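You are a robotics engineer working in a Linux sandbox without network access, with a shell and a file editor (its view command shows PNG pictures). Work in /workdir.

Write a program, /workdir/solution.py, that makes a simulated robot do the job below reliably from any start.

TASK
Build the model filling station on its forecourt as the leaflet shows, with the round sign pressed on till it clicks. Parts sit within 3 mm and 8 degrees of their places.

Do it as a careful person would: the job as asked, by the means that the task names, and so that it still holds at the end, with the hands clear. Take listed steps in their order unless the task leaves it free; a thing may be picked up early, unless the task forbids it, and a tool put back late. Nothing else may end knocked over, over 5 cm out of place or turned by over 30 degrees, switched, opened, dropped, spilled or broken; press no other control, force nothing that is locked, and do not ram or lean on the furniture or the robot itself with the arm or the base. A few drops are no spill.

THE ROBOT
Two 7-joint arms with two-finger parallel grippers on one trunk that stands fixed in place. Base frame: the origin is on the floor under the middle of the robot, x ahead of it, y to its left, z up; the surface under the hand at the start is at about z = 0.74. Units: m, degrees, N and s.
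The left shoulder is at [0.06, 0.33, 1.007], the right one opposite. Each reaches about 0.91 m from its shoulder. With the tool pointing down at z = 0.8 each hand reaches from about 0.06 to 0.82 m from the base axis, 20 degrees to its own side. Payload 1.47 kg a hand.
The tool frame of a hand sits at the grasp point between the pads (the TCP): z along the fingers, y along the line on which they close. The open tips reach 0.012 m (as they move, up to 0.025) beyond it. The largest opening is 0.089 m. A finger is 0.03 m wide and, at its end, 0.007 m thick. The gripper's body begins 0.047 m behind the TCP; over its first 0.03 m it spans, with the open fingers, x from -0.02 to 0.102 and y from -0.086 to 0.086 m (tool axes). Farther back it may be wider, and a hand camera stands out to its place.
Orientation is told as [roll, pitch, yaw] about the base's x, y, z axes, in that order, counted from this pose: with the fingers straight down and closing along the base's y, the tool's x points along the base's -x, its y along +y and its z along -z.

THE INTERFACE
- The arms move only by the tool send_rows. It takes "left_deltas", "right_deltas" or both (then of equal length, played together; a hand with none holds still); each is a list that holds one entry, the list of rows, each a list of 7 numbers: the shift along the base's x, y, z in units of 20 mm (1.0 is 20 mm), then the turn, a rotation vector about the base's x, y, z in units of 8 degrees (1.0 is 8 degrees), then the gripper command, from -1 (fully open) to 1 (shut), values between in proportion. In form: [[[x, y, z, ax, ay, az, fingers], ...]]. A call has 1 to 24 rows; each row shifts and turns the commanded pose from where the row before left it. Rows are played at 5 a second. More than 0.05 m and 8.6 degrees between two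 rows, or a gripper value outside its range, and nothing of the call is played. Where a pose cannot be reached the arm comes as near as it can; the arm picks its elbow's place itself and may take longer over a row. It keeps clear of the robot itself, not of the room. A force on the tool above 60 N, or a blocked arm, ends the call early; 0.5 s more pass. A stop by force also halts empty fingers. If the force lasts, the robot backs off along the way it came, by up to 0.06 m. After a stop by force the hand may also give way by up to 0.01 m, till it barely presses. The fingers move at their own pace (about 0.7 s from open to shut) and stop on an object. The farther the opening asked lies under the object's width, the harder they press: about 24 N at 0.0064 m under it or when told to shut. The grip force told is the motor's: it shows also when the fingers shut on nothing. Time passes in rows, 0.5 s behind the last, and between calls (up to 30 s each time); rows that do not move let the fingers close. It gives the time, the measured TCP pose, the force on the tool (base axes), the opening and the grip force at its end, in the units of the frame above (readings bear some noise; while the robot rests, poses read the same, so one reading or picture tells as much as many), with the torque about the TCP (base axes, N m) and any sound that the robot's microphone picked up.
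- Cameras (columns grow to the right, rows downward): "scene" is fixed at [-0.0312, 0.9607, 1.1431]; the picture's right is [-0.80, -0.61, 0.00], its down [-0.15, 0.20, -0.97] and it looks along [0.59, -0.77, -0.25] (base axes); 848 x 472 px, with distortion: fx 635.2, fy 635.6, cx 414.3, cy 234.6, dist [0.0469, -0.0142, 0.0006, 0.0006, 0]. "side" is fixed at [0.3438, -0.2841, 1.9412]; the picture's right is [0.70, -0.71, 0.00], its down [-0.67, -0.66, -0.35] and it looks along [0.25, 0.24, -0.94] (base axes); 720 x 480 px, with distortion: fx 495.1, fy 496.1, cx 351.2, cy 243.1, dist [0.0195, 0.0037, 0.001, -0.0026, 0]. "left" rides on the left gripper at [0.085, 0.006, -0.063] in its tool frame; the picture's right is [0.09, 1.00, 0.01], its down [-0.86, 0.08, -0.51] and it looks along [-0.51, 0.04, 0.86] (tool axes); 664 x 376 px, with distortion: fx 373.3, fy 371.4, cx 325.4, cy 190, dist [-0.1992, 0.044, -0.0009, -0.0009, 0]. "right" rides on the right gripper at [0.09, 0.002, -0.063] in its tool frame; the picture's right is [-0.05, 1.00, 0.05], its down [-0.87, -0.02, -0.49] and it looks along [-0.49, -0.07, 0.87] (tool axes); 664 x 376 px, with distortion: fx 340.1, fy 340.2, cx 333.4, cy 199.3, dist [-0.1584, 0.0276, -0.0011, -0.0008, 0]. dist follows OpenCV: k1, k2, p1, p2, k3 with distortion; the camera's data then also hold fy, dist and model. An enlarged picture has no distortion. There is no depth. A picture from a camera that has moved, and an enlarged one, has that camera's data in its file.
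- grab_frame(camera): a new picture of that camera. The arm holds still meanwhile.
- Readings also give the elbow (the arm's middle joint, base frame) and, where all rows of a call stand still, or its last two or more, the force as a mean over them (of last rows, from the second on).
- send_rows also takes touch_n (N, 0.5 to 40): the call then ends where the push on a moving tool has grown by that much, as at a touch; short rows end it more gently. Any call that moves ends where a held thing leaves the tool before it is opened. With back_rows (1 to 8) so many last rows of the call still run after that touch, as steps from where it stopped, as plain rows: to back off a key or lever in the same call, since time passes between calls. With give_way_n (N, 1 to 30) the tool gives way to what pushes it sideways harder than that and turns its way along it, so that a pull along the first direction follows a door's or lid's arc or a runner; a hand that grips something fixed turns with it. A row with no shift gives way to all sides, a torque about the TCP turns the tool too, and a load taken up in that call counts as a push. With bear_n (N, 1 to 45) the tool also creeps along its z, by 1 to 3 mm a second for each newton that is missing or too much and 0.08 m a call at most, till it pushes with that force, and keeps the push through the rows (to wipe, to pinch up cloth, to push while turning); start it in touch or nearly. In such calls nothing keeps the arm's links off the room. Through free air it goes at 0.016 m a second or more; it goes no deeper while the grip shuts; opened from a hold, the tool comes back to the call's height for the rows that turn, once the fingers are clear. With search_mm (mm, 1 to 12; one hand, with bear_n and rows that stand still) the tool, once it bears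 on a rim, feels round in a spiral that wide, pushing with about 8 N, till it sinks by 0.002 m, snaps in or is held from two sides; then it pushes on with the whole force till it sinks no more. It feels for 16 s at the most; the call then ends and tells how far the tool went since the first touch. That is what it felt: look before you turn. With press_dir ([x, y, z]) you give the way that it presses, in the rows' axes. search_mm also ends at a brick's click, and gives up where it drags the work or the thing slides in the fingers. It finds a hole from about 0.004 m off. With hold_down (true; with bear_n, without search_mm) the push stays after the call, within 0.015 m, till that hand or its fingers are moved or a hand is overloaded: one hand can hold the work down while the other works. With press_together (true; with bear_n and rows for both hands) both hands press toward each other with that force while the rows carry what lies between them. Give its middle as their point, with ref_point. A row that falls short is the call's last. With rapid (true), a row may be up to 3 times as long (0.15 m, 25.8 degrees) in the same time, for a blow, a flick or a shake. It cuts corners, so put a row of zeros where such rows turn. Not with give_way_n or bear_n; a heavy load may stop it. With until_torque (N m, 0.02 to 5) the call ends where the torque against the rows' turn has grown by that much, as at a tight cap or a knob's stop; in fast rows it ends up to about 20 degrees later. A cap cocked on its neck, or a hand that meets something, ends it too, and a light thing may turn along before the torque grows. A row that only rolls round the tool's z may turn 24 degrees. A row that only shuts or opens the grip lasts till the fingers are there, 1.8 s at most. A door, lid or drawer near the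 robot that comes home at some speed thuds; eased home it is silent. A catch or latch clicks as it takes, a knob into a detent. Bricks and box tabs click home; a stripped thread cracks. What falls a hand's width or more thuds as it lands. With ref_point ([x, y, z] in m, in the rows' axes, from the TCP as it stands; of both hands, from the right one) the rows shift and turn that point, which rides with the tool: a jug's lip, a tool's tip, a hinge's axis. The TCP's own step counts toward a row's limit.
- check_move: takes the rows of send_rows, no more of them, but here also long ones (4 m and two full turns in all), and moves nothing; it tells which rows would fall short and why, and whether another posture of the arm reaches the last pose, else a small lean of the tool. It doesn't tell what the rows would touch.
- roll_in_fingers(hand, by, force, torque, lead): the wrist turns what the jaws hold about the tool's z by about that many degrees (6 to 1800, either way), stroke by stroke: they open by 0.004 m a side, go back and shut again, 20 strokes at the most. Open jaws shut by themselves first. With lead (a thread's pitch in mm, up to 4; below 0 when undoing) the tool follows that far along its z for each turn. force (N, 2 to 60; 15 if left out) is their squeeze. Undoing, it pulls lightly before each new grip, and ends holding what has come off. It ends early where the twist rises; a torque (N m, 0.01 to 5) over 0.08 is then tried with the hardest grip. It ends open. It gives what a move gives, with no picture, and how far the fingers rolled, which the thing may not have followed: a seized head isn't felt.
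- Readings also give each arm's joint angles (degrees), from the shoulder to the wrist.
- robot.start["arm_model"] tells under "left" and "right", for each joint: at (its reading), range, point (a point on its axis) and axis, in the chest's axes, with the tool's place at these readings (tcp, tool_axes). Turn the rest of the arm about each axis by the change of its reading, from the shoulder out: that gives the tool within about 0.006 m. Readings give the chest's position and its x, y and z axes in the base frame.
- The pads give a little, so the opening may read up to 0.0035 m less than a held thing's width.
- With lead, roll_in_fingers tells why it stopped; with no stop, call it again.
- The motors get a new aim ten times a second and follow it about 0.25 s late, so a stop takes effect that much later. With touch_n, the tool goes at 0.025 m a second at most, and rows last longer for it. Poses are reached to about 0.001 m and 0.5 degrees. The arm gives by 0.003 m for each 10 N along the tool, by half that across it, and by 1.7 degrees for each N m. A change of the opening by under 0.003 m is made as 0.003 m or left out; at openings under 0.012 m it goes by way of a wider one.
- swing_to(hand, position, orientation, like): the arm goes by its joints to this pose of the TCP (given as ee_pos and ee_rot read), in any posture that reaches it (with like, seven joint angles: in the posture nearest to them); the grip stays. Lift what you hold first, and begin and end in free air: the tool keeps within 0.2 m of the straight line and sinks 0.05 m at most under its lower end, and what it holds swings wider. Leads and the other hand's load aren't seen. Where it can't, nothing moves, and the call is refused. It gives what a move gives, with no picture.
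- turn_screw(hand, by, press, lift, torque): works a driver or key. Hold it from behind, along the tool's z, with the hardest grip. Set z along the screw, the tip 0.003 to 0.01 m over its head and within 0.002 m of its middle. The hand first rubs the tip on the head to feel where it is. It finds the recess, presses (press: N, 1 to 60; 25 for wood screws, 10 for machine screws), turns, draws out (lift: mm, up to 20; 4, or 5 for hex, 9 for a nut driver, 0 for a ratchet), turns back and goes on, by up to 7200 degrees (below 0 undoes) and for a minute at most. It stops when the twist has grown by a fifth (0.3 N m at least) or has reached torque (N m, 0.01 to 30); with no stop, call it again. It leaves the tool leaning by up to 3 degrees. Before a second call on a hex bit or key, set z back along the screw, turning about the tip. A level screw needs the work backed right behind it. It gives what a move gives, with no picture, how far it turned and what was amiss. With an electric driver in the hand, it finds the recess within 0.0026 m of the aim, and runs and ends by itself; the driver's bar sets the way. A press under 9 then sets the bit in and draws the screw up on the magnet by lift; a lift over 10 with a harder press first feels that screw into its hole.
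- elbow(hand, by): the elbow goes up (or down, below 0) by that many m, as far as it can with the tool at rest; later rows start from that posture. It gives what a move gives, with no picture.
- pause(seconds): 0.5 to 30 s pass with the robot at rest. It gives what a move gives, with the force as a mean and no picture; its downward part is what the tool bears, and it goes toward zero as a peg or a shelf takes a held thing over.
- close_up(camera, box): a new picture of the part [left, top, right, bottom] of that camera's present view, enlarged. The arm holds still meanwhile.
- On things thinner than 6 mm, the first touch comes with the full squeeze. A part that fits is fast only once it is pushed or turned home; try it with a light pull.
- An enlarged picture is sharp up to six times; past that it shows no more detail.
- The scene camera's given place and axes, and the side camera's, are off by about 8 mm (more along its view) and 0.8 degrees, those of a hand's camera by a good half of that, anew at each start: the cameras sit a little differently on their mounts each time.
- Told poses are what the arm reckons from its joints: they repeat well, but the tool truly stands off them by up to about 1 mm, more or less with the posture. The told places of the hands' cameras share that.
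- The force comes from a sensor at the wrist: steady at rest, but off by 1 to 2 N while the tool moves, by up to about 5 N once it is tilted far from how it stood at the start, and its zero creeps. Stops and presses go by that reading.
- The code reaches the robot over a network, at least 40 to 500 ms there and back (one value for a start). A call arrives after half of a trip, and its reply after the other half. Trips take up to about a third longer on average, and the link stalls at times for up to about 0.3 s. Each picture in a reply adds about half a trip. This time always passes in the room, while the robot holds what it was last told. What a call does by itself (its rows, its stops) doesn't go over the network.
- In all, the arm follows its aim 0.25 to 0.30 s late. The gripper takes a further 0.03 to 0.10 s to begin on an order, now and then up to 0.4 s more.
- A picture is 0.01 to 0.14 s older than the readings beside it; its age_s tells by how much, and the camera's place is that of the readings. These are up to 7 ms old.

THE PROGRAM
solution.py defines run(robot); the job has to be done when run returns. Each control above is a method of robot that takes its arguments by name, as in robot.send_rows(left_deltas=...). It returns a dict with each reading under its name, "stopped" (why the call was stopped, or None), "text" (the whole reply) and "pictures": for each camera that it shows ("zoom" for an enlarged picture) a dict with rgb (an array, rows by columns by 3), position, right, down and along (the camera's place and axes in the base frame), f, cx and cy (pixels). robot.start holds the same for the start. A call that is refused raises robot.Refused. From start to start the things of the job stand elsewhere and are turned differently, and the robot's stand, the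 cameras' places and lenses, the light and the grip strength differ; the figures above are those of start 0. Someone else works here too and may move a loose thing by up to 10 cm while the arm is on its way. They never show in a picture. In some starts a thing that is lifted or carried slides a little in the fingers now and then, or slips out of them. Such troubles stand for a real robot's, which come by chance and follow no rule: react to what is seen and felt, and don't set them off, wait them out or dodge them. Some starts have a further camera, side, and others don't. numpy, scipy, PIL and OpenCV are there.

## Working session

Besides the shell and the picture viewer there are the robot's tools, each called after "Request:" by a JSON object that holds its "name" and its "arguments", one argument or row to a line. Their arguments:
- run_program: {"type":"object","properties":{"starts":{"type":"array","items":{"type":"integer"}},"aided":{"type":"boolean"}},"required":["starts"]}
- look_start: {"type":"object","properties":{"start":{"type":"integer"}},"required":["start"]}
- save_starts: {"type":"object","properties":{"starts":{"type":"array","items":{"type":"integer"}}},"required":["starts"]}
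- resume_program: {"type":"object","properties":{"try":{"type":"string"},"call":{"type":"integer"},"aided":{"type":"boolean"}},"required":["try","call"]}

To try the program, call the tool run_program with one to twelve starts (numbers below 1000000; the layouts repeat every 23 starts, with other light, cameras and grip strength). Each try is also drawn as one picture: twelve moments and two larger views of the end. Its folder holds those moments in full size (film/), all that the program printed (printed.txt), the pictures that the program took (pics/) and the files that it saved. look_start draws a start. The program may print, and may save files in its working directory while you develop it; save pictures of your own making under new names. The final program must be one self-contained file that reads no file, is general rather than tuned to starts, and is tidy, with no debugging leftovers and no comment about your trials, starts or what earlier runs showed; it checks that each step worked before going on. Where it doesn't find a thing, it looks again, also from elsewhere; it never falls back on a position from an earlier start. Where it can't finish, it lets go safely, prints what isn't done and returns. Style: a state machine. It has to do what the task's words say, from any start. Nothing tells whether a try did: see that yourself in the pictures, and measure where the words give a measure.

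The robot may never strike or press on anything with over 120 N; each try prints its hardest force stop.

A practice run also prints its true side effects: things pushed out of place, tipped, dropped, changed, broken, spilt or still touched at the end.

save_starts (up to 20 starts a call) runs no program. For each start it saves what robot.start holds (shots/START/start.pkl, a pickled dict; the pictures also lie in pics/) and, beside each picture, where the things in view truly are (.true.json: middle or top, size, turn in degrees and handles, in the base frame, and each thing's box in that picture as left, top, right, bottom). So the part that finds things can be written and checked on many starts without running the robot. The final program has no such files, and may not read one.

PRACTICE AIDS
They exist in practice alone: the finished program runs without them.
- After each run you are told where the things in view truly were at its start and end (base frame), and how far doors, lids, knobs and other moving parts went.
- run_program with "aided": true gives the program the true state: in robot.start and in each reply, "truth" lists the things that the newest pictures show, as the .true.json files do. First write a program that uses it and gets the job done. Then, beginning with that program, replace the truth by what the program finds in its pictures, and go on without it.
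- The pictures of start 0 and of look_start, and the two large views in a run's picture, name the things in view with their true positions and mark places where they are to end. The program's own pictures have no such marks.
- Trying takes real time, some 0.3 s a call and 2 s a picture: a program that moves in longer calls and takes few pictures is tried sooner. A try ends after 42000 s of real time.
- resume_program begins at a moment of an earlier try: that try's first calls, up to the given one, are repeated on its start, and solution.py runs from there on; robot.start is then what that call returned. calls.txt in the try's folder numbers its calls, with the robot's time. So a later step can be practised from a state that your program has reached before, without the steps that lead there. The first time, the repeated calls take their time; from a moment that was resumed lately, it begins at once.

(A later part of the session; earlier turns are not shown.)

```bash
cd /workdir && cat src/b_shapes.py
```

```text
# ---------------------------------------------------------------------------- the kit

# Hue, hue spread, range of saturation, range of brightness.
COLOURS = {
    "white": (0, 999, (-1, 0.26), (0.30, 2)),
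    "bright": (0, 999, (-1, 0.26), (0.56, 2)),
    "grey": (0, 999, (-1, 0.36), (0.10, 0.68)),
    "steel": (0, 999, (-1, 0.58), (0.08, 0.62)),
    "dark": (0, 999, (-1, 2), (-1, 0.40)),
    "opening": (210, 30, (0.2, 2), (-1, 0.7)),  # or anything dark, or a dim spot on a brighter face
    "blank": (0, 999, (-1, 0.26), (0.30, 2)),  # and no such spot
    "red": (-4, 30, (0.32, 2), (0.12, 2)),
    "yellow": (51, 18, (0.26, 2), (0.22, 2)),
    "green": (147, 45, (0.32, 2), (0.08, 2)),
    "grass": (82, 24, (0.33, 2), (0.20, 2)),
    "board": (214, 24, (0.22, 2), (0.48, 2)),
    "table": (135, 55, (0.07, 0.55), (0.10, 2)),
}
CHANNEL = {name: index for index, name in enumerate(COLOURS)}
SPOKES = rotate(spin(Y, np.arange(0, 360, 22.5)), X)


class Shape:
    """What a thing looks like, what room it takes and where it can be held.

    Its origin is the middle of its foot, with z up as it stands in the finished model.
    """

    def __init__(self, name, period=180, ups=(Z,), usual=1, play=0.5):
        self.name = name
        self.ups, self.usual = ups, usual  # the sides that can be uppermost at rest; the first so many often are
        self.play = play  # how far askew it can sit between the pads
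        self.sample = 0.04  # the share of its marks that a view must show to count half
        self.twins = spin(Z, np.arange(0, 360, period))  # turns that leave it looking the same
        self.solids = NO_BOXES
        self.edges = np.zeros((0, 4, 3))  # point, normal of one face, of the other, direction
        self.spots = np.zeros((0, 2, 3))  # point, normal
        self.channels = np.zeros(0, int)
        self.weights = np.zeros(0)
        self.holds = []  # (pose with y along the line of closing, width)

    def solid(self, piece):
        self.solids = np.concatenate([self.solids, piece[None]])

    def edge(self, a, b, normal, other_normal):
        count = int(np.clip(norm(b - a) / 2.5, 3, 20))
        rest = np.broadcast_to([normal, other_normal, unit(b - a)], (count, 3, 3))
        points = np.linspace(a, b, count + 2)[1:-1, None]
        self.edges = np.concatenate([self.edges, np.concatenate([points, rest], axis=1)])

    def outline(self, points, normal, closed=True):
        points, normal = np.array(points, float), unit(np.array(normal, float))
        for a, b in list(zip(points, np.roll(points, -1, axis=0)))[:None if closed else -1]:
            self.edge(a, b, normal, normal)

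    def circle(self, centre, radius, side, rim=True):
        """Outlines a disc that faces this side, or a ring drawn on one."""
        ring = [centre + radius * SPOKES, side + 0 * SPOKES, SPOKES if rim else side + 0 * SPOKES, np.cross(SPOKES, Y)]
        self.edges = np.concatenate([self.edges] + int(1 + radius / 15) * [np.stack(ring, axis=1)])

    def dots(self, points, normals, colour, weight=1.0):
        spots = np.stack(np.broadcast_arrays(points, unit(np.array(normals, float))), axis=1)
        self.spots = np.concatenate([self.spots, spots])
        self.channels = np.r_[self.channels, [CHANNEL[colour]] * len(spots)]
        self.weights = np.r_[self.weights, [weight / len(spots)] * len(spots)]

    def patch(self, piece, faces, colour, weight=1.0, outlined=True):
        """Colours these faces of a box, over whatever colour was there."""
        covered = np.abs(carry(inv(piece), self.spots[:, 0])).max(1, initial=0) < 1.01
        covered &= (self.spots[:, 1] @ np.transpose(faces)).max(1, initial=0) > 0.9
        self.spots, self.channels, self.weights = (
            table[~covered] for table in (self.spots, self.channels, self.weights))
        for normal in faces:
            u, v = np.roll(normal, 1), np.roll(normal, 2)
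            counts = [int(np.clip(norm(rotate(piece, side)) / 3, 1, 5)) for side in (u, v)]
            grid = [normal + a * u + b * v
                    for a, b in itertools.product(*[np.linspace(-1, 1, 2 * n + 1)[1::2] for n in counts])]
            self.dots(carry(piece, np.array(grid)), normal, colour, weight)
            if outlined:
                self.outline(carry(piece, normal + np.array([u + v, u - v, -u - v, v - u])), normal)

    def block(self, piece, colour, weight=1.0):
        self.solid(piece)
        self.patch(piece, [X, -X, Y, -Y, Z, -Z], colour, weight, outlined=False)
        for along, a, b in itertools.product((X, Y, Z), (-1, 1), (-1, 1)):
            u, v = a * np.roll(along, 1), b * np.roll(along, 2)
            self.edge(*carry(piece, np.array([u + v - along, u + v + along])), u, v)

    def hold(self, axis, width, *points):
        closing = pose(turn=unit(np.cross(Y, axis)) * np.degrees(np.arccos(axis[1])))
        self.holds += [(pose(point) @ closing, width) for point in points]

    def join(self, other, place, marked=True):
        """Takes in another shape that stands at this place, with or without its marks."""
        def moved(marks):
            return rotate(place, marks) + np.outer(np.arange(marks.shape[1]) == 0, origin(place))

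        self.solids = np.concatenate([self.solids, place @ other.solids])
        if marked:
            self.edges = np.concatenate([self.edges, moved(other.edges)])
            self.spots = np.concatenate([self.spots, moved(other.spots)])
            self.channels = np.r_[self.channels, other.channels]
            self.weights = np.r_[self.weights, 0.1 * other.weights]

    def finished(self):
        """Shuffles the marks, so that the first few of them stand for all."""
        order = np.random.default_rng(0).permutation
        self.edges = self.edges[order(len(self.edges))]
        mixed = order(len(self.spots))
        self.spots, self.channels, self.weights = self.spots[mixed], self.channels[mixed], self.weights[mixed]
        self.corners = corners(self.solids)
        self.middle = (self.corners.min(0) + self.corners.max(0)) / 2
        self.radius = norm(self.corners - self.middle, axis=1).max()
        self.plain = len(set(self.channels)) == 1
        return self

    def core(self, rest):
        """A copy whose first marks, of each colour in turn, are those that a turn about the upright moves least."""
        def order(marks, colours):
            downward = rotate(rest, marks[:, 1:3])[..., 2].max(1) < -0.5
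            near = np.argsort(norm(carry(rest, marks[:, 0])[:, :2], axis=1).clip(14) + 999 * downward, kind="stable")
            return near[np.argsort(occurrences(colours[near]) + 999 * downward[near], kind="stable")]

        core, first = copy.copy(self), order(self.spots, self.channels)
        core.spots, core.channels, core.weights = self.spots[first], self.channels[first], self.weights[first]
        core.edges = self.edges[order(self.edges, np.zeros(len(self.edges)))]
        return core

    @property
    def slants(self):
        """Directions of it that may be upward while it stands on an edge and leans on something."""
        ups = np.concatenate([rotate(spin(axis, [angle for angle in range(0, 360, 15) if angle % 90]), np.roll(axis, 1))
                              for axis in (X, Y, Z)])
        return ups[np.degrees(np.arctan2(ups[:, 1], ups[:, 0])).round() % 360 < 360 / len(self.twins)]

    def resting(self, up):
        """Its pose on a level surface through the origin, with this direction of it upward."""
        axis = unit(np.cross(up, Z)) if abs(up[2]) < 1 else X
        turned = spin(axis, np.degrees(np.arccos(up[2]))) @ pose(-self.middle)
        return pose(-Z * carry(turned, self.corners)[:, 2].min()) @ turned


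def wall(name, half, period=180):
    shape = Shape(name, period, ups=(Z, Y, X, -Z) + (-Y, -X) * (period == 360))
    shape.block(box(half, 4, (0, 76)), "white")
    shape.patch(box(half, 4, (62, 67)), [Y, -Y], "red", 1.5)
    shape.patch(box(half, 4, (62, 67)), [X, -X], "red", 0.3, outlined=False)
    shape.hold(Y, 8, (0, 0, 70))
    if half < 40:
        shape.hold(X, 2 * half, (0, 0, 68), (0, 0, 40))
    else:
        shape.hold(Y, 8, (-28, 0, 70), (28, 0, 70), (-49, 0, 50), (49, 0, 50))
        shape.hold(Z, 76, (-30, 0, 38), (0, 0, 38), (30, 0, 38))
    return shape


def short_wall():
    return wall("short wall", 17.6).finished()


def back_wall():
    shape = wall("long wall", 55)
    shape.patch(box(9.5, 4, (43, 55)), [Y, -Y], "opening", 0.7)
    return shape.finished()


def shop_front():
    shape = wall("shop front", 55, period=360)
    for piece, colour in ((box((-46, 6.5), 4, (24.5, 55.3)), "opening"), (box((20, 42.5), 4, (11.3, 55.3)), "red")):
        shape.patch(piece, [-Y], colour, 0.7)
        shape.patch(pose(-2 * origin(piece) * X) @ piece, [Y], "white", 0.7, outlined=False)
    shape.patch(box(9.5, 4, (43, 55)), [Y], "blank", 1.0, outlined=False)
    return shape.finished()


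def roof():
    shape = Shape("roof", ups=(Z, -Z, Y, X))
    shape.block(box(58.6, 28.1, (4.2, 11.3)), "red", 0.5)
    shape.patch(box(55.05, 24.75, (4.2, 12.3)), [Z], "grey")
    shape.dots([(x, y, 12) for x in (-50, -25, 0, 25, 50) for y in (-26.5, 26.5)]
               + [(x, y, 12) for x in (-57, 57) for y in (-15, 0, 15)], Z, "red")
    shape.block(box(8.7, 6.6, (12.3, 18.3)), "white", 0.1)
    shape.solid(box(46.5, 17.3, (0, 4.2)))
    shape.patch(box(46.5, 17.3, (4, 11)), [-Z], "white")
    shape.hold(Y, 57, (0, 0, 8.5), (-28, 0, 8.5), (28, 0, 8.5))
    shape.hold(Z, 12.3, *lattice([-28, 28], [-10, 10], [6.15]))
    return shape.finished()


def pump(colour):
    shape = Shape(colour + " pump", ups=(Z, Y, X))
    shape.block(box(10, 7, (0, 46)), colour)
    shape.patch(box(7.1, 7, (29.3, 42)), [Y, -Y], "white", 0.3)
    shape.solid(box(6.5, 4.5, (46, 59)))
    shape.patch(box(5, 4, (49, 58.5)), [Y, -Y, Z], "white", 0.5, outlined=False)
    for side in (Y, -Y):
        shape.circle(52.3 * Z + 4 * side, 6.2, side)
    shape.hold(Y, 14, (0, 0, 40), (0, 0, 8))
    shape.hold(X, 20, (0, 0, 40), (0, 0, 8))
    return shape.finished()


def column():
    shape = Shape("column", period=90, ups=(Z, Y))
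    shape.block(box(6, 6, (0, 96)), "white")
    shape.patch(box(6, 6, (15, 33)), [X, -X, Y, -Y], "red", 0.7)
    shape.solid(box(3.5, 3.5, (96, 100.5)))
    shape.patch(shape.solids[-1], [Z], "white", 0.1)
    for axis in (X, Y):
        shape.hold(axis, 12, (0, 0, 90), (0, 0, 74), (0, 0, 56))
    return shape.finished()


def canopy():
    shape = Shape("canopy", ups=(Z, -Z, Y, X))
    shape.block(box(78, 27, (0, 12)), "white")
    shape.patch(box(76, 27, (2, 10)), [Y, -Y], "red", 0.4, outlined=False)
    shape.dots(lattice(np.linspace(-70, 70, 7), [-25.3, 25.3], [12]), Z, "white")
    for x in (-60, 60):
        socket = box((x - 3.8, x + 3.8), 3.8, (0, 12))
        shape.patch(socket, [-Z], "opening", 0.3)
        shape.patch(socket, [Z], "blank", 0.3, outlined=False)
    shape.hold(Y, 54, (0, 0, 8.5), (-30, 0, 8.5), (30, 0, 8.5))
    shape.hold(Z, 12, (0, -20, 6), (0, 20, 6))
    return shape.finished()


def pole():
    shape = Shape("pole", ups=(Z, Y, X))
    shape.block(box(6, 4, (0, 94)), "steel")
    shape.block(box(4, 2.3, (94, 99.5)), "steel", 0.1)
    for axis, width in ((X, 12), (Y, 8)):
        shape.hold(axis, width, (0, 0, 88), (0, 0, 72), (0, 0, 54))
    return shape.finished()


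def sign():
    shape = Shape("sign", ups=(Y, Z), usual=2, play=4)
    shape.block(box(10, 7, (0, 11)), "yellow", 0.5)
    centre = 31 * Z
    for angle in (0, 45, 90, 135):
        shape.solid(pose(centre, angle * Y) @ box(21, 5.15, 8.7))
    shape.dots(centre + 22 * SPOKES, SPOKES, "yellow")
    for side in (Y, -Y):
        face = centre + 5.15 * side
        shape.dots(face + 18.5 * SPOKES, side, "red")
        shape.dots(face + 14.5 * SPOKES[np.abs(SPOKES[:, 2]) > 0.6], side, "white", 0.5)
        shape.circle(face, 22, side)
        shape.circle(face, 17, side, rim=False)
    shape.hold(Y, 10.3, (0, 0, 36))
    for spoke in SPOKES[[0, 1, 2, -1, -2]]:
        shape.hold(spoke, 44, centre)
    return shape.finished()


def taxi():
    shape = Shape("taxi", period=360, ups=(Z, Y, -Y), play=2)
    for piece in (box(58, 18.5, (5, 16.5)), box(47, 20.3, (5, 20)), box(41, 20.8, (0, 15)),
                  box((-30, 16), 16.8, (20, 25.5)), box((-26, 11), 15.5, (25.5, 32)), box((-10, -4), 7, (32, 35.7))):
        shape.solid(piece)
    for x, z in (((-52, -36), 20.5), ((-24, -13), 32), ((-1, 9), 32), ((23, 36), 21), ((38, 53), 19.5)):
        shape.patch(box(x, 14, (z - 1, z)), [Z], "yellow", 0.3, outlined=False)
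    shape.patch(box((-10.2, -4.1), 7, (34.7, 35.7)), [Z], "white", 0.3)
    shape.patch(box(20, 20.8, (7, 16)), [Y, -Y], "yellow", 0.7, outlined=False)
    for side in (1, -1):
        flank = np.array([1, side, 1])
        shape.outline(flank * [(56.8, 0, 16.9), (56.8, 17.4, 16), (47.3, 19.5, 18.8), (33, 19.8, 19.6), (-34, 19.8, 19.9),
                               (-46.7, 19.6, 19.5), (-56.8, 17.5, 17.9), (-56.8, 0, 18.9)], Z, closed=False)
        for foot, head, pillar in ((-32.1, -23, -3.6), (20.2, 9.6, -1.5)):
            shape.outline(flank * [(foot, 18.1, 20.3), (pillar, 18, 20.1), (pillar, 15.4, 31), (head, 15.5, 31.3)],
                          flank * [0, 1, 0.2])
        shape.dots(flank * [(x, 16.8, 25.5) for x in (-23, -15, -8, 3, 10)], flank * [0, 1, 0.2], "dark", 0.5)
        arch = np.array([(-9.6, 20, 4.6), (-6, 20.5, 14.8), (0, 21, 17.9), (6, 20.5, 14.8), (9.6, 20, 4.6)])
        shape.outline(flank * np.concatenate([arch - 34 * X, arch + 34 * X]), side * Y, closed=False)
        for head, foot in ((10.7, 20.1), (-26, -33.1)):
            normal = (np.sign(head), 0, 0.8)
            shape.outline(flank * [(head, 0, 31.6), (head, 14, 30.8), (foot, 16.6, 21.2), (foot, 0, 21.3)], normal, False)
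            shape.dots(flank * [((head + foot) / 2, y, 26.3) for y in (3, 9)], normal, "dark", 0.2)
        shape.dots(flank * [(57.1, 4, 13.5)], X, "dark", 0.1)
    shape.hold(Y, 42.2, *[(x, 0, 14) for x in (-40, -20, 0, 20, 40)])
    return shape.finished()


def forecourt():
    def level(x, y, half_x, half_y, z):
        return box((x - half_x, x + half_x), (y - half_y, y + half_y), (z - 1, z))

    shape = Shape("forecourt", period=360)
    shape.block(box(150, 95, (-16, 0)), "white", 0.05)
    shape.patch(box(150, 95, (-1, 0)), [Z], "white", outlined=False)
    shape.patch(level(-68, 57, 75, 31, 0.4), [Z], "grass")
    shape.patch(level(-40, -66, 43.5, 22.7, 0), [Z], "grey", 0.2)
    shape.solid(level(-40, -12, 78, 14, 4) @ np.diag([1, 1, 7, 1]) @ pose(-0.86 * Z))
    for rim in ((82, 58, 55.3, 26.3, 0), (82, 58, 46.7, 17.7, 0), (118, -62, 6.3, 4.3, 0),
                (-100, -12, 6.3, 6.3, 4), (20, -12, 6.3, 6.3, 4),
                (-60, -12, 10.3, 7.3, 4), (-20, -12, 10.3, 7.3, 4), (-100, -66, 1.1, 23, 0), (20, -66, 1.1, 23, 0)):
        shape.outline(carry(level(*rim), np.array([Z + X + Y, Z + X - Y, Z - X - Y, Z - X + Y])), Z)
    return shape.finished()


def holders():
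    """The wooden holders that are part of the project board, in the frame of the table under its middle."""
    sockets = [(210, 115, 12.5, 12.5, 10), (265, 115, 12.5, 12.5, 10), (320, 115, 12.5, 10.5, 10)]
    slots = [(-262, 125, 61.5, 10.5, 6), (-262, 20, 61.5, 10.5, 6), (-302, 72, 24, 10.5, 6), (-222, 72, 24, 10.5, 6)]
    return np.array([pose((x, y, 8)) @ box(half_x, half_y, (0, height)) for x, y, half_x, half_y, height in sockets + slots])


def leaflet():
    shape, sheet = Shape("leaflet", period=360), Shape("sheet")
    sheet.dots(lattice(np.arange(-200, 201, 25), [0], np.arange(10, 300, 25)), -Y, "bright", 10)
    sheet.outline([(-210, 0, 300), (-210, 0, 150), (-210, 0, 70), (-210, 0, 0),
                   (210, 0, 0), (210, 0, 70), (210, 0, 150), (210, 0, 300)], -Y, closed=False)
    sheet.solid(box(214, (0, 12), (0, 304)))
    shape.join(sheet, spin(X, -27))
    shape.solid(box(214, (65, 195), (0, 110)))
    return shape.finished()


@dataclass(eq=False)
class Step:
    """A step of the leaflet: the part, its pose on the forecourt, and how it goes in."""
    shape: Shape
    goal: np.ndarray
    depth: float  # of its seat
    lead: tuple = (0, 0)  # the corner of its foot that is leaned into a tight socket first
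    proud: float = 2.2  # how far over its place it may come to rest and still be let go
    clicks: bool = False

    @property
    def side(self):
        return np.array([*self.lead, 0.0])

    @property
    def corner(self):
        return self.side * np.diag(self.shape.solids[0])[:3]

    def entering(self, outward, height, lean=1.0):
        """Its pose over the goal, leaned toward the leading corner and shifted that way."""
        tilt = lean * self.side * np.minimum(4, np.degrees(1 / np.diag(self.shape.solids[0])[:3]))
        return pose(self.corner + outward * self.side + height * Z, np.cross(Z, tilt)) @ pose(-self.corner)


SHORT_WALL, COLUMN = short_wall(), column()
STEPS = [
    Step(SHORT_WALL, pose((31, 58, -10), 90 * Z), 10, (0, 1)),
    Step(SHORT_WALL, pose((133, 58, -10), 90 * Z), 10, (0, -1)),
    Step(back_wall(), pose((82, 80, -10)), 10, (1, 1)),
    Step(shop_front(), pose((82, 36, -10)), 10, (1, -1)),
    Step(roof(), pose((82, 58, 62)), 4),
    Step(pump("red"), pose((-60, -12, -4)), 8, (-1, -1)),
    Step(pump("green"), pose((-20, -12, -4)), 8, (1, -1)),
    Step(COLUMN, pose((-100, -12, -10)), 14, (-1, -1)),
    Step(COLUMN, pose((20, -12, -10)), 14, (1, -1)),
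    Step(canopy(), pose((-40, -12, 86)), 5),
    Step(pole(), pose((118, -62, -12)), 12, (1, -1)),
    Step(sign(), pose((118, -62, 82)), 6, proud=4, clicks=True),
    Step(taxi(), pose((-40, -66, -2)), 2, proud=4),
]
```

```bash
cd /workdir && cp solution.py tmp/solution_final_066b.py && cat > solution.py <<'EOF'
def run(robot):
    s = robot.start
    for k, v in s.items():
        if k not in ("pictures", "arm_model", "truth", "text"):
            print(k, v)
    print(s["text"][:800])
    r = robot.grab_frame(camera="left")
    for t in r.get("truth", []):
        print({k: t[k] for k in t if k not in ("box",)})
    r = robot.grab_frame(camera="scene")
EOF
```

```text
(no output)
```

Request:
{"name": "resume_program", "arguments": {
  "try": "068_start1076",
  "call": 216,
  "aided": true
}}

```text
start 1076: the program ran to its end; ended at 394 s after 2 calls; force stops 0; side effects: fuelstop front is still touched; picture: runs/069_start1076/film.png
truly, at the start (base frame, m): shop front middle [0.49, -0.228, 0.793], turned -99.0 degrees; long shop wall middle [0.594, -0.243, 0.793], turned -99.0 degrees; short shop wall middle [0.556, -0.261, 0.793], turned -6.0 degrees; short shop wall middle [0.533, -0.173, 0.793], turned 150.0 degrees; shop roof middle [0.684, -0.234, 0.765], turned 29.0 degrees; red fuel pump middle [0.684, 0.273, 0.785], turned -103.0 degrees; green fuel pump middle [0.68, 0.229, 0.785], turned -81.0 degrees; canopy column middle [0.584, 0.213, 0.806], turned 174.0 degrees; canopy column middle [0.578, 0.292, 0.806], turned -99.0 degrees; station canopy middle [0.814, 0.337, 0.761], turned -176.0 degrees; sign pole middle [0.61, 0.357, 0.805], turned -91.0 degrees; model taxi middle [0.856, -0.265, 0.764], turned 109.0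 degrees; round sign middle [0.624, 0.313, 0.762], turned 48.0 degrees; model filling station leaflet middle [0.453, 0.412, 0.88], turned 81.0 degrees; club t-shirt middle [0.383, 0.019, 0.784], its own corners (two of the hem, then the upper outer ends) [[0.401, 0.099, 0.749], [0.407, 0.016, 0.749], [0.285, 0.015, 0.75], [0.459, 0.068, 0.752]], the middle of its top edge [0.319, -0.065, 0.749], 17% lying open; blue project board middle [0.652, 0.013, 0.757], turned 81.0 degrees
truly, at the end (base frame, m): shop front middle [0.49, -0.228, 0.797], turned -99.0 degrees; long shop wall middle [0.614, 0.101, 0.799], turned 82.0 degrees; short shop wall middle [0.645, 0.148, 0.799], turned 82.0 degrees; short shop wall middle [0.63, 0.047, 0.799], turned -98.0 degrees; shop roof middle [0.684, -0.234, 0.765], turned 29.0 degrees; red fuel pump middle [0.684, 0.273, 0.785], turned -103.0 degrees; green fuel pump middle [0.68, 0.229, 0.785], turned -81.0 degrees; canopy column middle [0.584, 0.213, 0.806], turned 174.0 degrees; canopy column middle [0.578, 0.292, 0.806], turned -99.0 degrees; station canopy middle [0.814, 0.337, 0.761], turned -176.0 degrees; sign pole middle [0.61, 0.357, 0.805], turned -91.0 degrees; model taxi middle [0.856, -0.265, 0.764], turned 109.0 degrees; round sign middle [0.624, 0.313, 0.762], turned 48.0 degrees; club t-shirt middle [0.383, 0.019, 0.784], its own corners (two of the hem, then the upper outer ends) [[0.401, 0.099, 0.749], [0.407, 0.016, 0.749], [0.285, 0.015, 0.75], [0.459, 0.068, 0.752]], the middle of its top edge [0.319, -0.065, 0.749], 17% lying open; blue project board middle [0.652, 0.013, 0.757], turned 81.0 degrees; plaster forecourt middle [0.682, 0.008, 0.765], turned 82.0 degrees
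 1.0]]
{'name': 'shop front', 'centre': [0.49, -0.228, 0.798], 'size': [0.11, 0.008, 0.076], 'yaw': -99.0, 'tilt': 0, 'foot_top_z': [0.76, 0.836]}
{'name': 'long shop wall', 'centre': [0.614, 0.101, 0.799], 'size': [0.11, 0.008, 0.076], 'yaw': 82.0, 'tilt': 0, 'foot_top_z': [0.761, 0.837]}
{'name': 'short shop wall', 'centre': [0.645, 0.148, 0.799], 'size': [0.01, 0.035, 0.076], 'yaw': 82.0, 'tilt': 0, 'foot_top_z': [0.761, 0.837]}
{'name': 'short shop wall', 'centre': [0.63, 0.047, 0.799], 'size': [0.01, 0.035, 0.076], 'yaw': -98.0, 'tilt': 0, 'foot_top_z': [0.761, 0.837]}
{'name': 'shop roof', 'centre': [0.684, -0.234, 0.765], 'size': [0.118, 0.057, 0.019], 'yaw': 29.0, 'tilt': 0, 'foot_top_z': [0.755, 0.774]}
{'name': 'red fuel pump', 'centre': [0.684, 0.273, 0.785], 'size': [0.02, 0.014, 0.059], 'yaw': -103.0, 'tilt': 0, 'foot_top_z': [0.755, 0.814]}
{'name': 'green fuel pump', 'centre': [0.68, 0.229, 0.785], 'size': [0.02, 0.014, 0.059], 'yaw': -81.0, 'tilt': 0, 'foot_top_z': [0.755, 0.814]}
{'name': 'canopy column', 'centre': [0.584, 0.213, 0.806], 'size': [0.012, 0.012, 0.101], 'yaw': 174.0, 'tilt': 0, 'foot_top_z': [0.755, 0.856]}
{'name': 'canopy column', 'centre': [0.578, 0.292, 0.806], 'size': [0.012, 0.012, 0.101], 'yaw': -99.0, 'tilt': 0, 'foot_top_z': [0.755, 0.856]}
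{'name': 'station canopy', 'centre': [0.814, 0.337, 0.761], 'size': [0.156, 0.054, 0.012], 'yaw': -176.0, 'tilt': 0, 'foot_top_z': [0.755, 0.767]}
{'name': 'sign pole', 'centre': [0.61, 0.357, 0.805], 'size': [0.012, 0.008, 0.1], 'yaw': -91.0, 'tilt': 0, 'foot_top_z': [0.755, 0.855]}
{'name': 'model taxi', 'centre': [0.856, -0.265, 0.764], 'size': [0.113, 0.042, 0.033], 'yaw': 109.0, 'tilt': 0, 'foot_top_z': [0.747, 0.781]}
{'name': 'round sign', 'centre': [0.624, 0.313, 0.762], 'size': [0.044, 0.014, 0.053], 'yaw': 48.0, 'tilt': 93, 'foot_top_z': [0.753, 0.77]}
{'name': 'club t-shirt', 'centre': [0.383, 0.019, 0.784], 'corners': [[0.459, -0.032, 0.759], [0.465, 0.115, 0.751], [0.298, 0.071, 0.753], [0.312, -0.083, 0.749]], 'top_z': 0.882, 'own_corners': [[0.401, 0.099, 0.749], [0.407, 0.016, 0.749], [0.285, 0.015, 0.75], [0.459, 0.068, 0.752]], 'lies_open': 0.17, 'neck': [0.319, -0.065, 0.749]}
{'name': 'blue project board', 'centre': [0.652, 0.013, 0.757], 'size': [0.7, 0.32, 0.02], 'yaw': 81.0, 'tilt': 0, 'foot_top_z': [0.747, 0.767]}
{'name': 'plaster forecourt', 'centre': [0.682, 0.008, 0.765], 'size': [0.3, 0.19, 0.02], 'yaw': 82.0, 'tilt': 0, 'foot_top_z': [0.755, 0.775]}
```

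```bash
cd /workdir && cp tmp/solution_final_066b.py tmp/keep.py; head -20 runs/069_start1076/printed.txt | cut -c1-900; ls runs/069_start1076/pics | tail -3
```

```text
stopped None
time_s 393.1
left_ee_pos [0.4894, -0.2291, 0.8456]
left_ee_rot [-0.1, 10.2, 81.3]
left_force [-0.7, -0.2, -1.2]
left_ft_torque [-0.02, -0.1, 0.02]
left_grip_width 0.0081
left_finger_force 28.0
left_joint angles [48.9, 49.7, 2.5, 65.7, 6.6, 58.0, -51.5]
left_elbow [0.2281, 0.135, 1.1568]
right_ee_pos [0.3305, -0.4284, 1.1499]
right_ee_rot [-0.2, 0.1, 179.9]
right_force [-0.1, 0.3, 0.3]
right_ft_torque [-0.06, -0.01, 0.0]
right_grip_width 0.018
right_finger_force 0.1
right_joint angles [-20.6, -33.8, 0.2, 117.1, 0.4, 96.6, -20.3]
right_elbow [-0.0521, -0.2882, 1.2799]
left joints allow a turn about the tool's z of [140.0, -240.0]
chest position [-0.0001, -0.0, 1.0069]
252_left.png
253_scene.json
253_scene.png
```

Request:
{"name": "resume_program", "arguments": {
  "try": "068_start1076",
  "call": 215,
  "aided": true
}}

```text
start 1076: the program ran to its end; ended at 392 s after 2 calls; force stops 0; side effects: fuelstop front is still touched; picture: runs/070_start1076/film.png
truly, at the start (base frame, m): shop front middle [0.49, -0.228, 0.793], turned -99.0 degrees; long shop wall middle [0.594, -0.243, 0.793], turned -99.0 degrees; short shop wall middle [0.556, -0.261, 0.793], turned -6.0 degrees; short shop wall middle [0.533, -0.173, 0.793], turned 150.0 degrees; shop roof middle [0.684, -0.234, 0.765], turned 29.0 degrees; red fuel pump middle [0.684, 0.273, 0.785], turned -103.0 degrees; green fuel pump middle [0.68, 0.229, 0.785], turned -81.0 degrees; canopy column middle [0.584, 0.213, 0.806], turned 174.0 degrees; canopy column middle [0.578, 0.292, 0.806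], turned -99.0 degrees; station canopy middle [0.814, 0.337, 0.761], turned -176.0 degrees; sign pole middle [0.61, 0.357, 0.805], turned -91.0 degrees; model taxi middle [0.856, -0.265, 0.764], turned 109.0 degrees; round sign middle [0.624, 0.313, 0.762], turned 48.0 degrees; model filling station leaflet middle [0.453, 0.412, 0.88], turned 81.0 degrees; club t-shirt middle [0.383, 0.019, 0.784], its own corners (two of the hem, then the upper outer ends) [[0.401, 0.099, 0.749], [0.407, 0.016, 0.749], [0.285, 0.015, 0.75], [0.459, 0.068, 0.752]], the middle of its top edge [0.319, -0.065, 0.749], 17% lying open; blue project board middle [0.652, 0.013, 0.757], turned 81.0 degrees
truly, at the end (base frame, m): shop front middle [0.489, -0.228, 0.793], turned -99.0 degrees; long shop wall middle [0.614, 0.101, 0.799], turned 82.0 degrees; short shop wall middle [0.645, 0.148, 0.799], turned 82.0 degrees; short shop wall middle [0.63, 0.047, 0.799], turned -98.0 degrees; shop roof middle [0.684, -0.234, 0.765], turned 29.0 degrees; red fuel pump middle [0.684, 0.273, 0.785], turned -103.0 degrees; green fuel pump middle [0.68, 0.229, 0.785], turned -81.0 degrees; canopy column middle [0.584, 0.213, 0.806], turned 174.0 degrees; canopy column middle [0.578, 0.292, 0.806], turned -99.0 degrees; station canopy middle [0.814, 0.337, 0.761], turned -176.0 degrees; sign pole middle [0.61, 0.357, 0.805], turned -91.0 degrees; model taxi middle [0.856, -0.265, 0.764], turned 109.0 degrees; round sign middle [0.624, 0.313, 0.762], turned 48.0 degrees; club t-shirt middle [0.383, 0.019, 0.784], its own corners (two of the hem, then the upper outer ends) [[0.401, 0.099, 0.749], [0.407, 0.016, 0.749], [0.285, 0.015, 0.75], [0.459, 0.068, 0.752]], the middle of its top edge [0.319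, -0.065, 0.749], 17% lying open; blue project board middle [0.652, 0.013, 0.757], turned 81.0 degrees; plaster forecourt middle [0.682, 0.008, 0.765], turned 82.0 degrees
 [0.
{'name': 'shop front', 'centre': [0.489, -0.228, 0.793], 'size': [0.11, 0.008, 0.076], 'yaw': -99.0, 'tilt': 0, 'foot_top_z': [0.755, 0.831]}
{'name': 'long shop wall', 'centre': [0.614, 0.101, 0.799], 'size': [0.11, 0.008, 0.076], 'yaw': 82.0, 'tilt': 0, 'foot_top_z': [0.761, 0.837]}
{'name': 'short shop wall', 'centre': [0.645, 0.148, 0.799], 'size': [0.01, 0.035, 0.076], 'yaw': 82.0, 'tilt': 0, 'foot_top_z': [0.761, 0.837]}
{'name': 'short shop wall', 'centre': [0.63, 0.047, 0.799], 'size': [0.01, 0.035, 0.076], 'yaw': -98.0, 'tilt': 0, 'foot_top_z': [0.761, 0.837]}
{'name': 'shop roof', 'centre': [0.684, -0.234, 0.765], 'size': [0.118, 0.057, 0.019], 'yaw': 29.0, 'tilt': 0, 'foot_top_z': [0.755, 0.774]}
{'name': 'red fuel pump', 'centre': [0.684, 0.273, 0.785], 'size': [0.02, 0.014, 0.059], 'yaw': -103.0, 'tilt': 0, 'foot_top_z': [0.755, 0.814]}
{'name': 'green fuel pump', 'centre': [0.68, 0.229, 0.785], 'size': [0.02, 0.014, 0.059], 'yaw': -81.0, 'tilt': 0, 'foot_top_z': [0.755, 0.814]}
{'name': 'canopy column', 'centre': [0.584, 0.213, 0.806], 'size': [0.012, 0.012, 0.101], 'yaw': 174.0, 'tilt': 0, 'foot_top_z': [0.755, 0.856]}
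{'name': 'canopy column', 'centre': [0.578, 0.292, 0.806], 'size': [0.012, 0.012, 0.101], 'yaw': -99.0, 'tilt': 0, 'foot_top_z': [0.755, 0.856]}
{'name': 'station canopy', 'centre': [0.814, 0.337, 0.761], 'size': [0.156, 0.054, 0.012], 'yaw': -176.0, 'tilt': 0, 'foot_top_z': [0.755, 0.767]}
{'name': 'sign pole', 'centre': [0.61, 0.357, 0.805], 'size': [0.012, 0.008, 0.1], 'yaw': -91.0, 'tilt': 0, 'foot_top_z': [0.755, 0.855]}
{'name': 'model taxi', 'centre': [0.856, -0.265, 0.764], 'size': [0.113, 0.042, 0.033], 'yaw': 109.0, 'tilt': 0, 'foot_top_z': [0.747, 0.781]}
{'name': 'round sign', 'centre': [0.624, 0.313, 0.762], 'size': [0.044, 0.014, 0.053], 'yaw': 48.0, 'tilt': 93, 'foot_top_z': [0.753, 0.77]}
{'name': 'club t-shirt', 'centre': [0.383, 0.019, 0.784], 'corners': [[0.459, -0.032, 0.759], [0.465, 0.115, 0.751], [0.298, 0.071, 0.753], [0.312, -0.083, 0.749]], 'top_z': 0.882, 'own_corners': [[0.401, 0.099, 0.749], [0.407, 0.016, 0.749], [0.285, 0.015, 0.75], [0.459, 0.068, 0.752]], 'lies_open': 0.17, 'neck': [0.319, -0.065, 0.749]}
{'name': 'blue project board', 'centre': [0.652, 0.013, 0.757], 'size': [0.7, 0.32, 0.02], 'yaw': 81.0, 'tilt': 0, 'foot_top_z': [0.747, 0.767]}
{'name': 'plaster forecourt', 'centre': [0.682, 0.008, 0.765], 'size': [0.3, 0.19, 0.02], 'yaw': 82.0, 'tilt': 0, 'foot_top_z': [0.755, 0.775]}
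```

View /workdir/runs/069_start1076/pics/252_left.png

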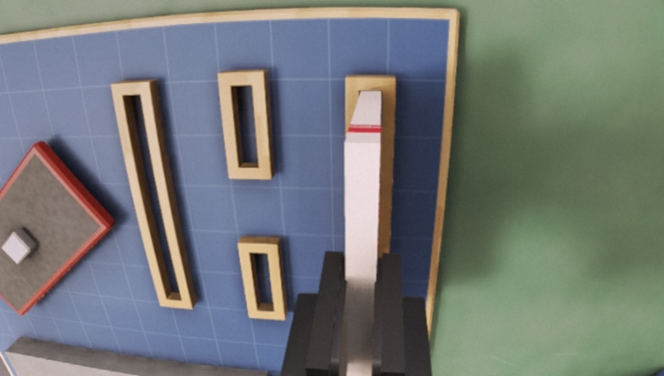

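```bash
cd /workdir && head -10 runs/070_start1076/printed.txt | cut -c1-900
```

```text
stopped None
time_s 391.2
left_ee_pos [0.4888, -0.2289, 0.8231]
left_ee_rot [-0.1, 10.2, 81.3]
left_force [-0.5, -0.1, -0.1]
left_mean force [-0.59, -0.08, -0.14]
left_ft_torque [0.03, -0.09, 0.01]
left_grip_width 0.0081
left_finger_force 27.3
left_joint angles [49.0, 51.1, 2.4, 67.0, 6.9, 55.3, -51.9]
```

```bash
cd /workdir && cat > solution.py <<'EOF'
def run(robot):
    def show(r):
        t = [t for t in robot.grab_frame(camera="left").get("truth", []) if t["name"] == "shop front"]
        print(r["time_s"], r["left_ee_pos"], r["left_grip_width"], r["left_finger_force"], r["left_force"], r["stopped"], t and (t[0]["foot_top_z"], t[0]["tilt"]))
    show(robot.start)
    for _ in range(5):
        show(robot.send_rows(left_deltas=[[[0, 0, 0.2, 0, 0, 0, 1]] * 2]))
EOF
```

```text
(no output)
```

Request:
{"name": "resume_program", "arguments": {
  "try": "068_start1076",
  "call": 216,
  "aided": true
}}

```text
start 1076: the program ran to its end; ended at 400 s after 11 calls; force stops 0; side effects: fuelstop front is still touched; picture: runs/071_start1076/film.png
truly, at the start (base frame, m): shop front middle [0.49, -0.228, 0.793], turned -99.0 degrees; long shop wall middle [0.594, -0.243, 0.793], turned -99.0 degrees; short shop wall middle [0.556, -0.261, 0.793], turned -6.0 degrees; short shop wall middle [0.533, -0.173, 0.793], turned 150.0 degrees; shop roof middle [0.684, -0.234, 0.765], turned 29.0 degrees; red fuel pump middle [0.684, 0.273, 0.785], turned -103.0 degrees; green fuel pump middle [0.68, 0.229, 0.785], turned -81.0 degrees; canopy column middle [0.584, 0.213, 0.806], turned 174.0 degrees; canopy column middle [0.578, 0.292, 0.806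], turned -99.0 degrees; station canopy middle [0.814, 0.337, 0.761], turned -176.0 degrees; sign pole middle [0.61, 0.357, 0.805], turned -91.0 degrees; model taxi middle [0.856, -0.265, 0.764], turned 109.0 degrees; round sign middle [0.624, 0.313, 0.762], turned 48.0 degrees; model filling station leaflet middle [0.453, 0.412, 0.88], turned 81.0 degrees; club t-shirt middle [0.383, 0.019, 0.784], its own corners (two of the hem, then the upper outer ends) [[0.401, 0.099, 0.749], [0.407, 0.016, 0.749], [0.285, 0.015, 0.75], [0.459, 0.068, 0.752]], the middle of its top edge [0.319, -0.065, 0.749], 17% lying open; blue project board middle [0.652, 0.013, 0.757], turned 81.0 degrees
truly, at the end (base frame, m): shop front middle [0.49, -0.228, 0.838], turned -99.0 degrees; long shop wall middle [0.614, 0.101, 0.799], turned 82.0 degrees; short shop wall middle [0.645, 0.148, 0.799], turned 82.0 degrees; short shop wall middle [0.63, 0.047, 0.799], turned -98.0 degrees; shop roof middle [0.684, -0.234, 0.765], turned 29.0 degrees; red fuel pump middle [0.684, 0.273, 0.785], turned -103.0 degrees; green fuel pump middle [0.68, 0.229, 0.785], turned -81.0 degrees; canopy column middle [0.584, 0.213, 0.806], turned 174.0 degrees; canopy column middle [0.578, 0.292, 0.806], turned -99.0 degrees; station canopy middle [0.814, 0.337, 0.761], turned -176.0 degrees; sign pole middle [0.61, 0.357, 0.805], turned -91.0 degrees; model taxi middle [0.856, -0.265, 0.764], turned 109.0 degrees; round sign middle [0.624, 0.313, 0.762], turned 48.0 degrees; club t-shirt middle [0.383, 0.019, 0.784], its own corners (two of the hem, then the upper outer ends) [[0.401, 0.099, 0.749], [0.407, 0.016, 0.749], [0.285, 0.015, 0.75], [0.459, 0.068, 0.752]], the middle of its top edge [0.319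, -0.065, 0.749], 17% lying open; blue project board middle [0.652, 0.013, 0.757], turned 81.0 degrees; plaster forecourt middle [0.682, 0.008, 0.765], turned 82.0 degrees
393.1 [0.4894, -0.2291, 0.8456] 0.0081 28.0 [-0.7, -0.2, -1.2] None ([0.76, 0.836], 0)
394.4 [0.4894, -0.2289, 0.8533] 0.0081 28.1 [-0.7, -0.2, -1.0] None ([0.767, 0.843], 0)
395.6 [0.4892, -0.2289, 0.8609] 0.0081 27.6 [-0.8, 0.1, -1.0] None ([0.775, 0.851], 0)
396.9 [0.4894, -0.2288, 0.8682] 0.0081 27.6 [-1.0, -0.4, -1.1] None ([0.783, 0.859], 0)
398.2 [0.4892, -0.2291, 0.8775] 0.0081 27.8 [-0.6, 0.1, -1.2] None ([0.791, 0.867], 0)
399.5 [0.4894, -0.2292, 0.8858] 0.0081 28.7 [-0.7, 0.0, -1.2] None ([0.8, 0.876], 0)
```

```bash
cd /workdir && cat > solution.py <<'EOF'
def run(robot):
    def show(r):
        print(r["time_s"], r["left_ee_pos"], r["left_grip_width"], r["left_force"], r["stopped"])
    show(robot.send_rows(left_deltas=[[[0, 0, -0.2, 0, 0, 0, 1]] * 4], touch_n=6))
    show(robot.send_rows(left_deltas=[[[0, 0, 0.2, 0, 0, 0, 1]] * 2], touch_n=4))
    show(robot.send_rows(left_deltas=[[[0, 0, -0.2, 0, 0, 0, 1]] * 4], touch_n=12))
    show(robot.send_rows(left_deltas=[[[0, 0, 0.2, 0, 0, 0, 1]] * 2], touch_n=6))
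    show(robot.send_rows(left_deltas=[[[0.5, 0, 0, 0, 0, 0, 1]] * 3], touch_n=6))
EOF
cat src/a_geometry.py | sed -n 1,195p
```

```text
"""Builds the model filling station on its forecourt, in the order of the leaflet.

Lengths are in mm and angles in degrees.  A pose is a 4x4 matrix, and a box is the 4x4
matrix that maps the cube [-1, 1]^3 onto it.  Most functions also take stacks of them.
"""
import contextlib
import copy
import itertools
import re
import warnings
from collections import Counter
from dataclasses import dataclass, replace
from operator import attrgetter

import cv2
import numpy as np
from numpy.linalg import inv, norm
from scipy.spatial.transform import Rotation

warnings.filterwarnings("ignore", "Gimbal lock")


class Trouble(Exception):
    """A step did not work out."""


# ---------------------------------------------------------------------------- geometry

X, Y, Z = np.eye(3)
CUBE = np.array(list(itertools.product((-1.0, 1.0), repeat=3)))
BASE = np.eye(4)
NO_BOXES = np.zeros((0, 4, 4))


def unit(vectors):
    return vectors / np.maximum(norm(vectors, axis=-1, keepdims=True), 1e-9)


def pose(at=(0, 0, 0), turn=(0, 0, 0)):
    """The pose with this position and rotation vector."""
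    at, turn = np.broadcast_arrays(np.asarray(at, float), np.asarray(turn, float))
    rotation = Rotation.from_rotvec(np.radians(turn).reshape(-1, 3)).as_matrix()
    result = np.tile(np.eye(4), at.shape[:-1] + (1, 1))
    result[..., :3, :3] = rotation.reshape(at.shape + (3,))
    result[..., :3, 3] = at
    return result


def spin(axis, angles):
    return pose(turn=np.multiply.outer(angles, axis))


def frame(metres, axes):
    """The pose that a reading gives as a position and three axes."""
    return pose(1000 * np.array(metres),
                Rotation.from_matrix(np.transpose(axes)).as_rotvec(degrees=True))


def levelled(place):
    return pose(origin(place), Z * np.degrees(np.arctan2(place[1, 0], place[0, 0])))


def angle_between(a, b):
    return np.degrees(np.arccos(np.clip((a * b).sum(-1), -1, 1)))


def origin(poses):
    return poses[..., :3, 3]


def turn_of(poses):
    turns = Rotation.from_matrix(poses[..., :3, :3].reshape(-1, 3, 3)).as_rotvec(degrees=True)
    return turns.reshape(poses.shape[:-2] + (3,))


def rotate(poses, vectors):
    return vectors @ np.swapaxes(poses[..., :3, :3], -1, -2)


def carry(poses, points):
    """Where points (n, 3) given in these poses lie outside them."""
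    return rotate(poses, np.atleast_2d(points)) + origin(poses)[..., None, :]


def step_between(a, b):
    """Shift and turn, in the outer axes, from pose a to pose b."""
    return np.concatenate([origin(b) - origin(a), turn_of(b @ inv(a))], axis=-1)


def stepped(poses, steps):
    """The poses shifted, and turned about their own origins, in the outer axes."""
    steps = np.asarray(steps, float)
    return pose(origin(poses) + steps[..., :3], steps[..., 3:]) @ pose(-origin(poses)) @ poses


def apart(a, b):
    """Distance and angle between poses."""
    step = step_between(a, b)
    return norm(step[..., :3], axis=-1), norm(step[..., 3:], axis=-1)


def line(a, b, stride=25.0, swing=7.0):
    """Evenly spaced poses from a (left out) to b."""
    distance, angle = apart(a, b)
    count = int(max(distance / stride, angle / swing)) + 1
    return stepped(a, np.outer(np.arange(1, count + 1) / count, step_between(a, b)))


def lattice(xs, ys, zs):
    return np.stack(np.meshgrid(xs, ys, zs), axis=-1).reshape(-1, 3).astype(float)


def box(x, y, z):
    """The box with these (low, high) bounds; a single number stands for (-it, it)."""
    low, high = np.transpose([bound if np.ndim(bound) else (-bound, bound) for bound in (x, y, z)])
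    return pose((low + high) / 2) @ np.diag([*np.abs(high - low) / 2, 1])


def grown(boxes, margin):
    size = norm(boxes[..., :3, :3], axis=-2)
    return boxes * np.concatenate([1 + margin / size, np.ones_like(size[..., :1])], axis=-1)[..., None, :]


def inside(points, boxes):
    """Which of the points lie in one of the boxes."""
    return (np.abs(carry(inv(boxes), points)).max(-1) < 1).any(0)


def corners(boxes):
    return carry(boxes, CUBE).reshape(boxes.shape[:-3] + (-1, 3))


def clearance(bodies, obstacles, most=30.0):
    """Least gap between each body (n, k, 4, 4) and the obstacles (m, 4, 4), by separating axes."""
    result = np.full(len(bodies), most)
    if not len(bodies) or not len(obstacles):
        return result
    if bodies[..., 0, 0].size * (len(obstacles) + 20) > 300000:
        return np.concatenate([clearance(half, obstacles, most) for half in np.array_split(bodies, 2)])
    size = norm(obstacles[:, :3, :3], axis=1)
    into = inv(obstacles / np.c_[size, np.ones(len(size))][:, None])
    centres = np.einsum("mij,nkj->nkmi", into[:, :3], bodies[..., 3], optimize=True)
    radius = norm(bodies[..., :3, :3], axis=(-2, -1))
    n, k, m = np.nonzero((np.abs(centres) - size).max(-1) - radius[..., None] < most)
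    sides = np.swapaxes(into[m, :3, :3] @ bodies[n, k, :3, :3], 1, 2)
    crossed = np.cross(sides[:, :, None], np.eye(3)).reshape(-1, 9, 3)
    axes = unit(np.concatenate([np.broadcast_to(np.eye(3), sides.shape), sides, crossed], axis=1))
    gaps = (np.abs(axes @ centres[n, k, m, :, None])[..., 0]
            - np.abs(axes @ np.swapaxes(sides, 1, 2)).sum(-1) - (np.abs(axes) @ size[m, :, None])[..., 0])
    np.minimum.at(result, n, np.where(norm(axes, axis=-1) > 0.5, gaps, -np.inf).max(-1))
    return result


def occurrences(labels):
    """For each of the labels, how often it has come before."""
    order = np.argsort(labels, kind="stable")
    return (np.arange(len(labels)) - np.searchsorted(labels[order], labels[order]))[np.argsort(order)]


def grounded(points, bed):
    """The points, let down onto the topmost of these boxes."""
    def cells(points):
        return np.int32(points[..., :2] / 2 + [100, 500])

    heights = np.zeros((1000, 1000))
    for piece in sorted(carry(bed, CUBE), key=lambda piece: piece[:, 2].max()):
        cv2.fillConvexPoly(heights, cv2.convexHull(cells(piece)), piece[:, 2].max())
    cell = cells(points).clip(0, 999)
    return np.concatenate([points[..., :2], heights[cell[..., 1:], cell[..., :1]]], axis=-1)


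def bedded(places, outline, bed):
    """The level places, let down and tipped till a slab within these corners rests on the boxes."""
    low, high = outline.min(0) + 2.5, outline.max(0) - 2.5
    sole = lattice(*[np.linspace(low[k], high[k], min(int((high - low)[k] / 7) + 2, 9)) for k in (0, 1)], [0])
    axes = rotate(spin(Z, np.arange(0, 360, 30)), X)
    tips = pose(turn=[0 * Z, *np.multiply.outer([4, 8, 13, 19, 26, 35], axes).reshape(-1, 3)])
    rises, result = np.float32(sole @ tips[:, 2, :3].T), places.copy()
    for batch in np.array_split(result, len(result) // 1000 + 1):
        under = np.float32(grounded(carry(batch, sole), bed)[..., 2])
        batch[:, 2, 3], uneven = under[:, 0], np.ptp(under, axis=1) > 0
        heights = (under[uneven, :, None] - rises).max(1)
        batch[uneven, 2, 3] = heights.min(1)
        batch[uneven] = batch[uneven] @ tips[heights.argmin(1)]
    return result


def hidden(eye, points, boxes):
    """Which points have one of the boxes between them and the eye."""
    into = inv(boxes)
    begin = carry(into, eye[None])
    along = carry(into, points + unit(eye - points)) - begin + 1e-12
    near, far = (-1 - begin) / along, (1 - begin) / along
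    enter, leave = np.minimum(near, far).max(-1), np.maximum(near, far).min(-1)
    return ((enter < leave) & (enter < 1) & (enter > 0)).any(0)
```

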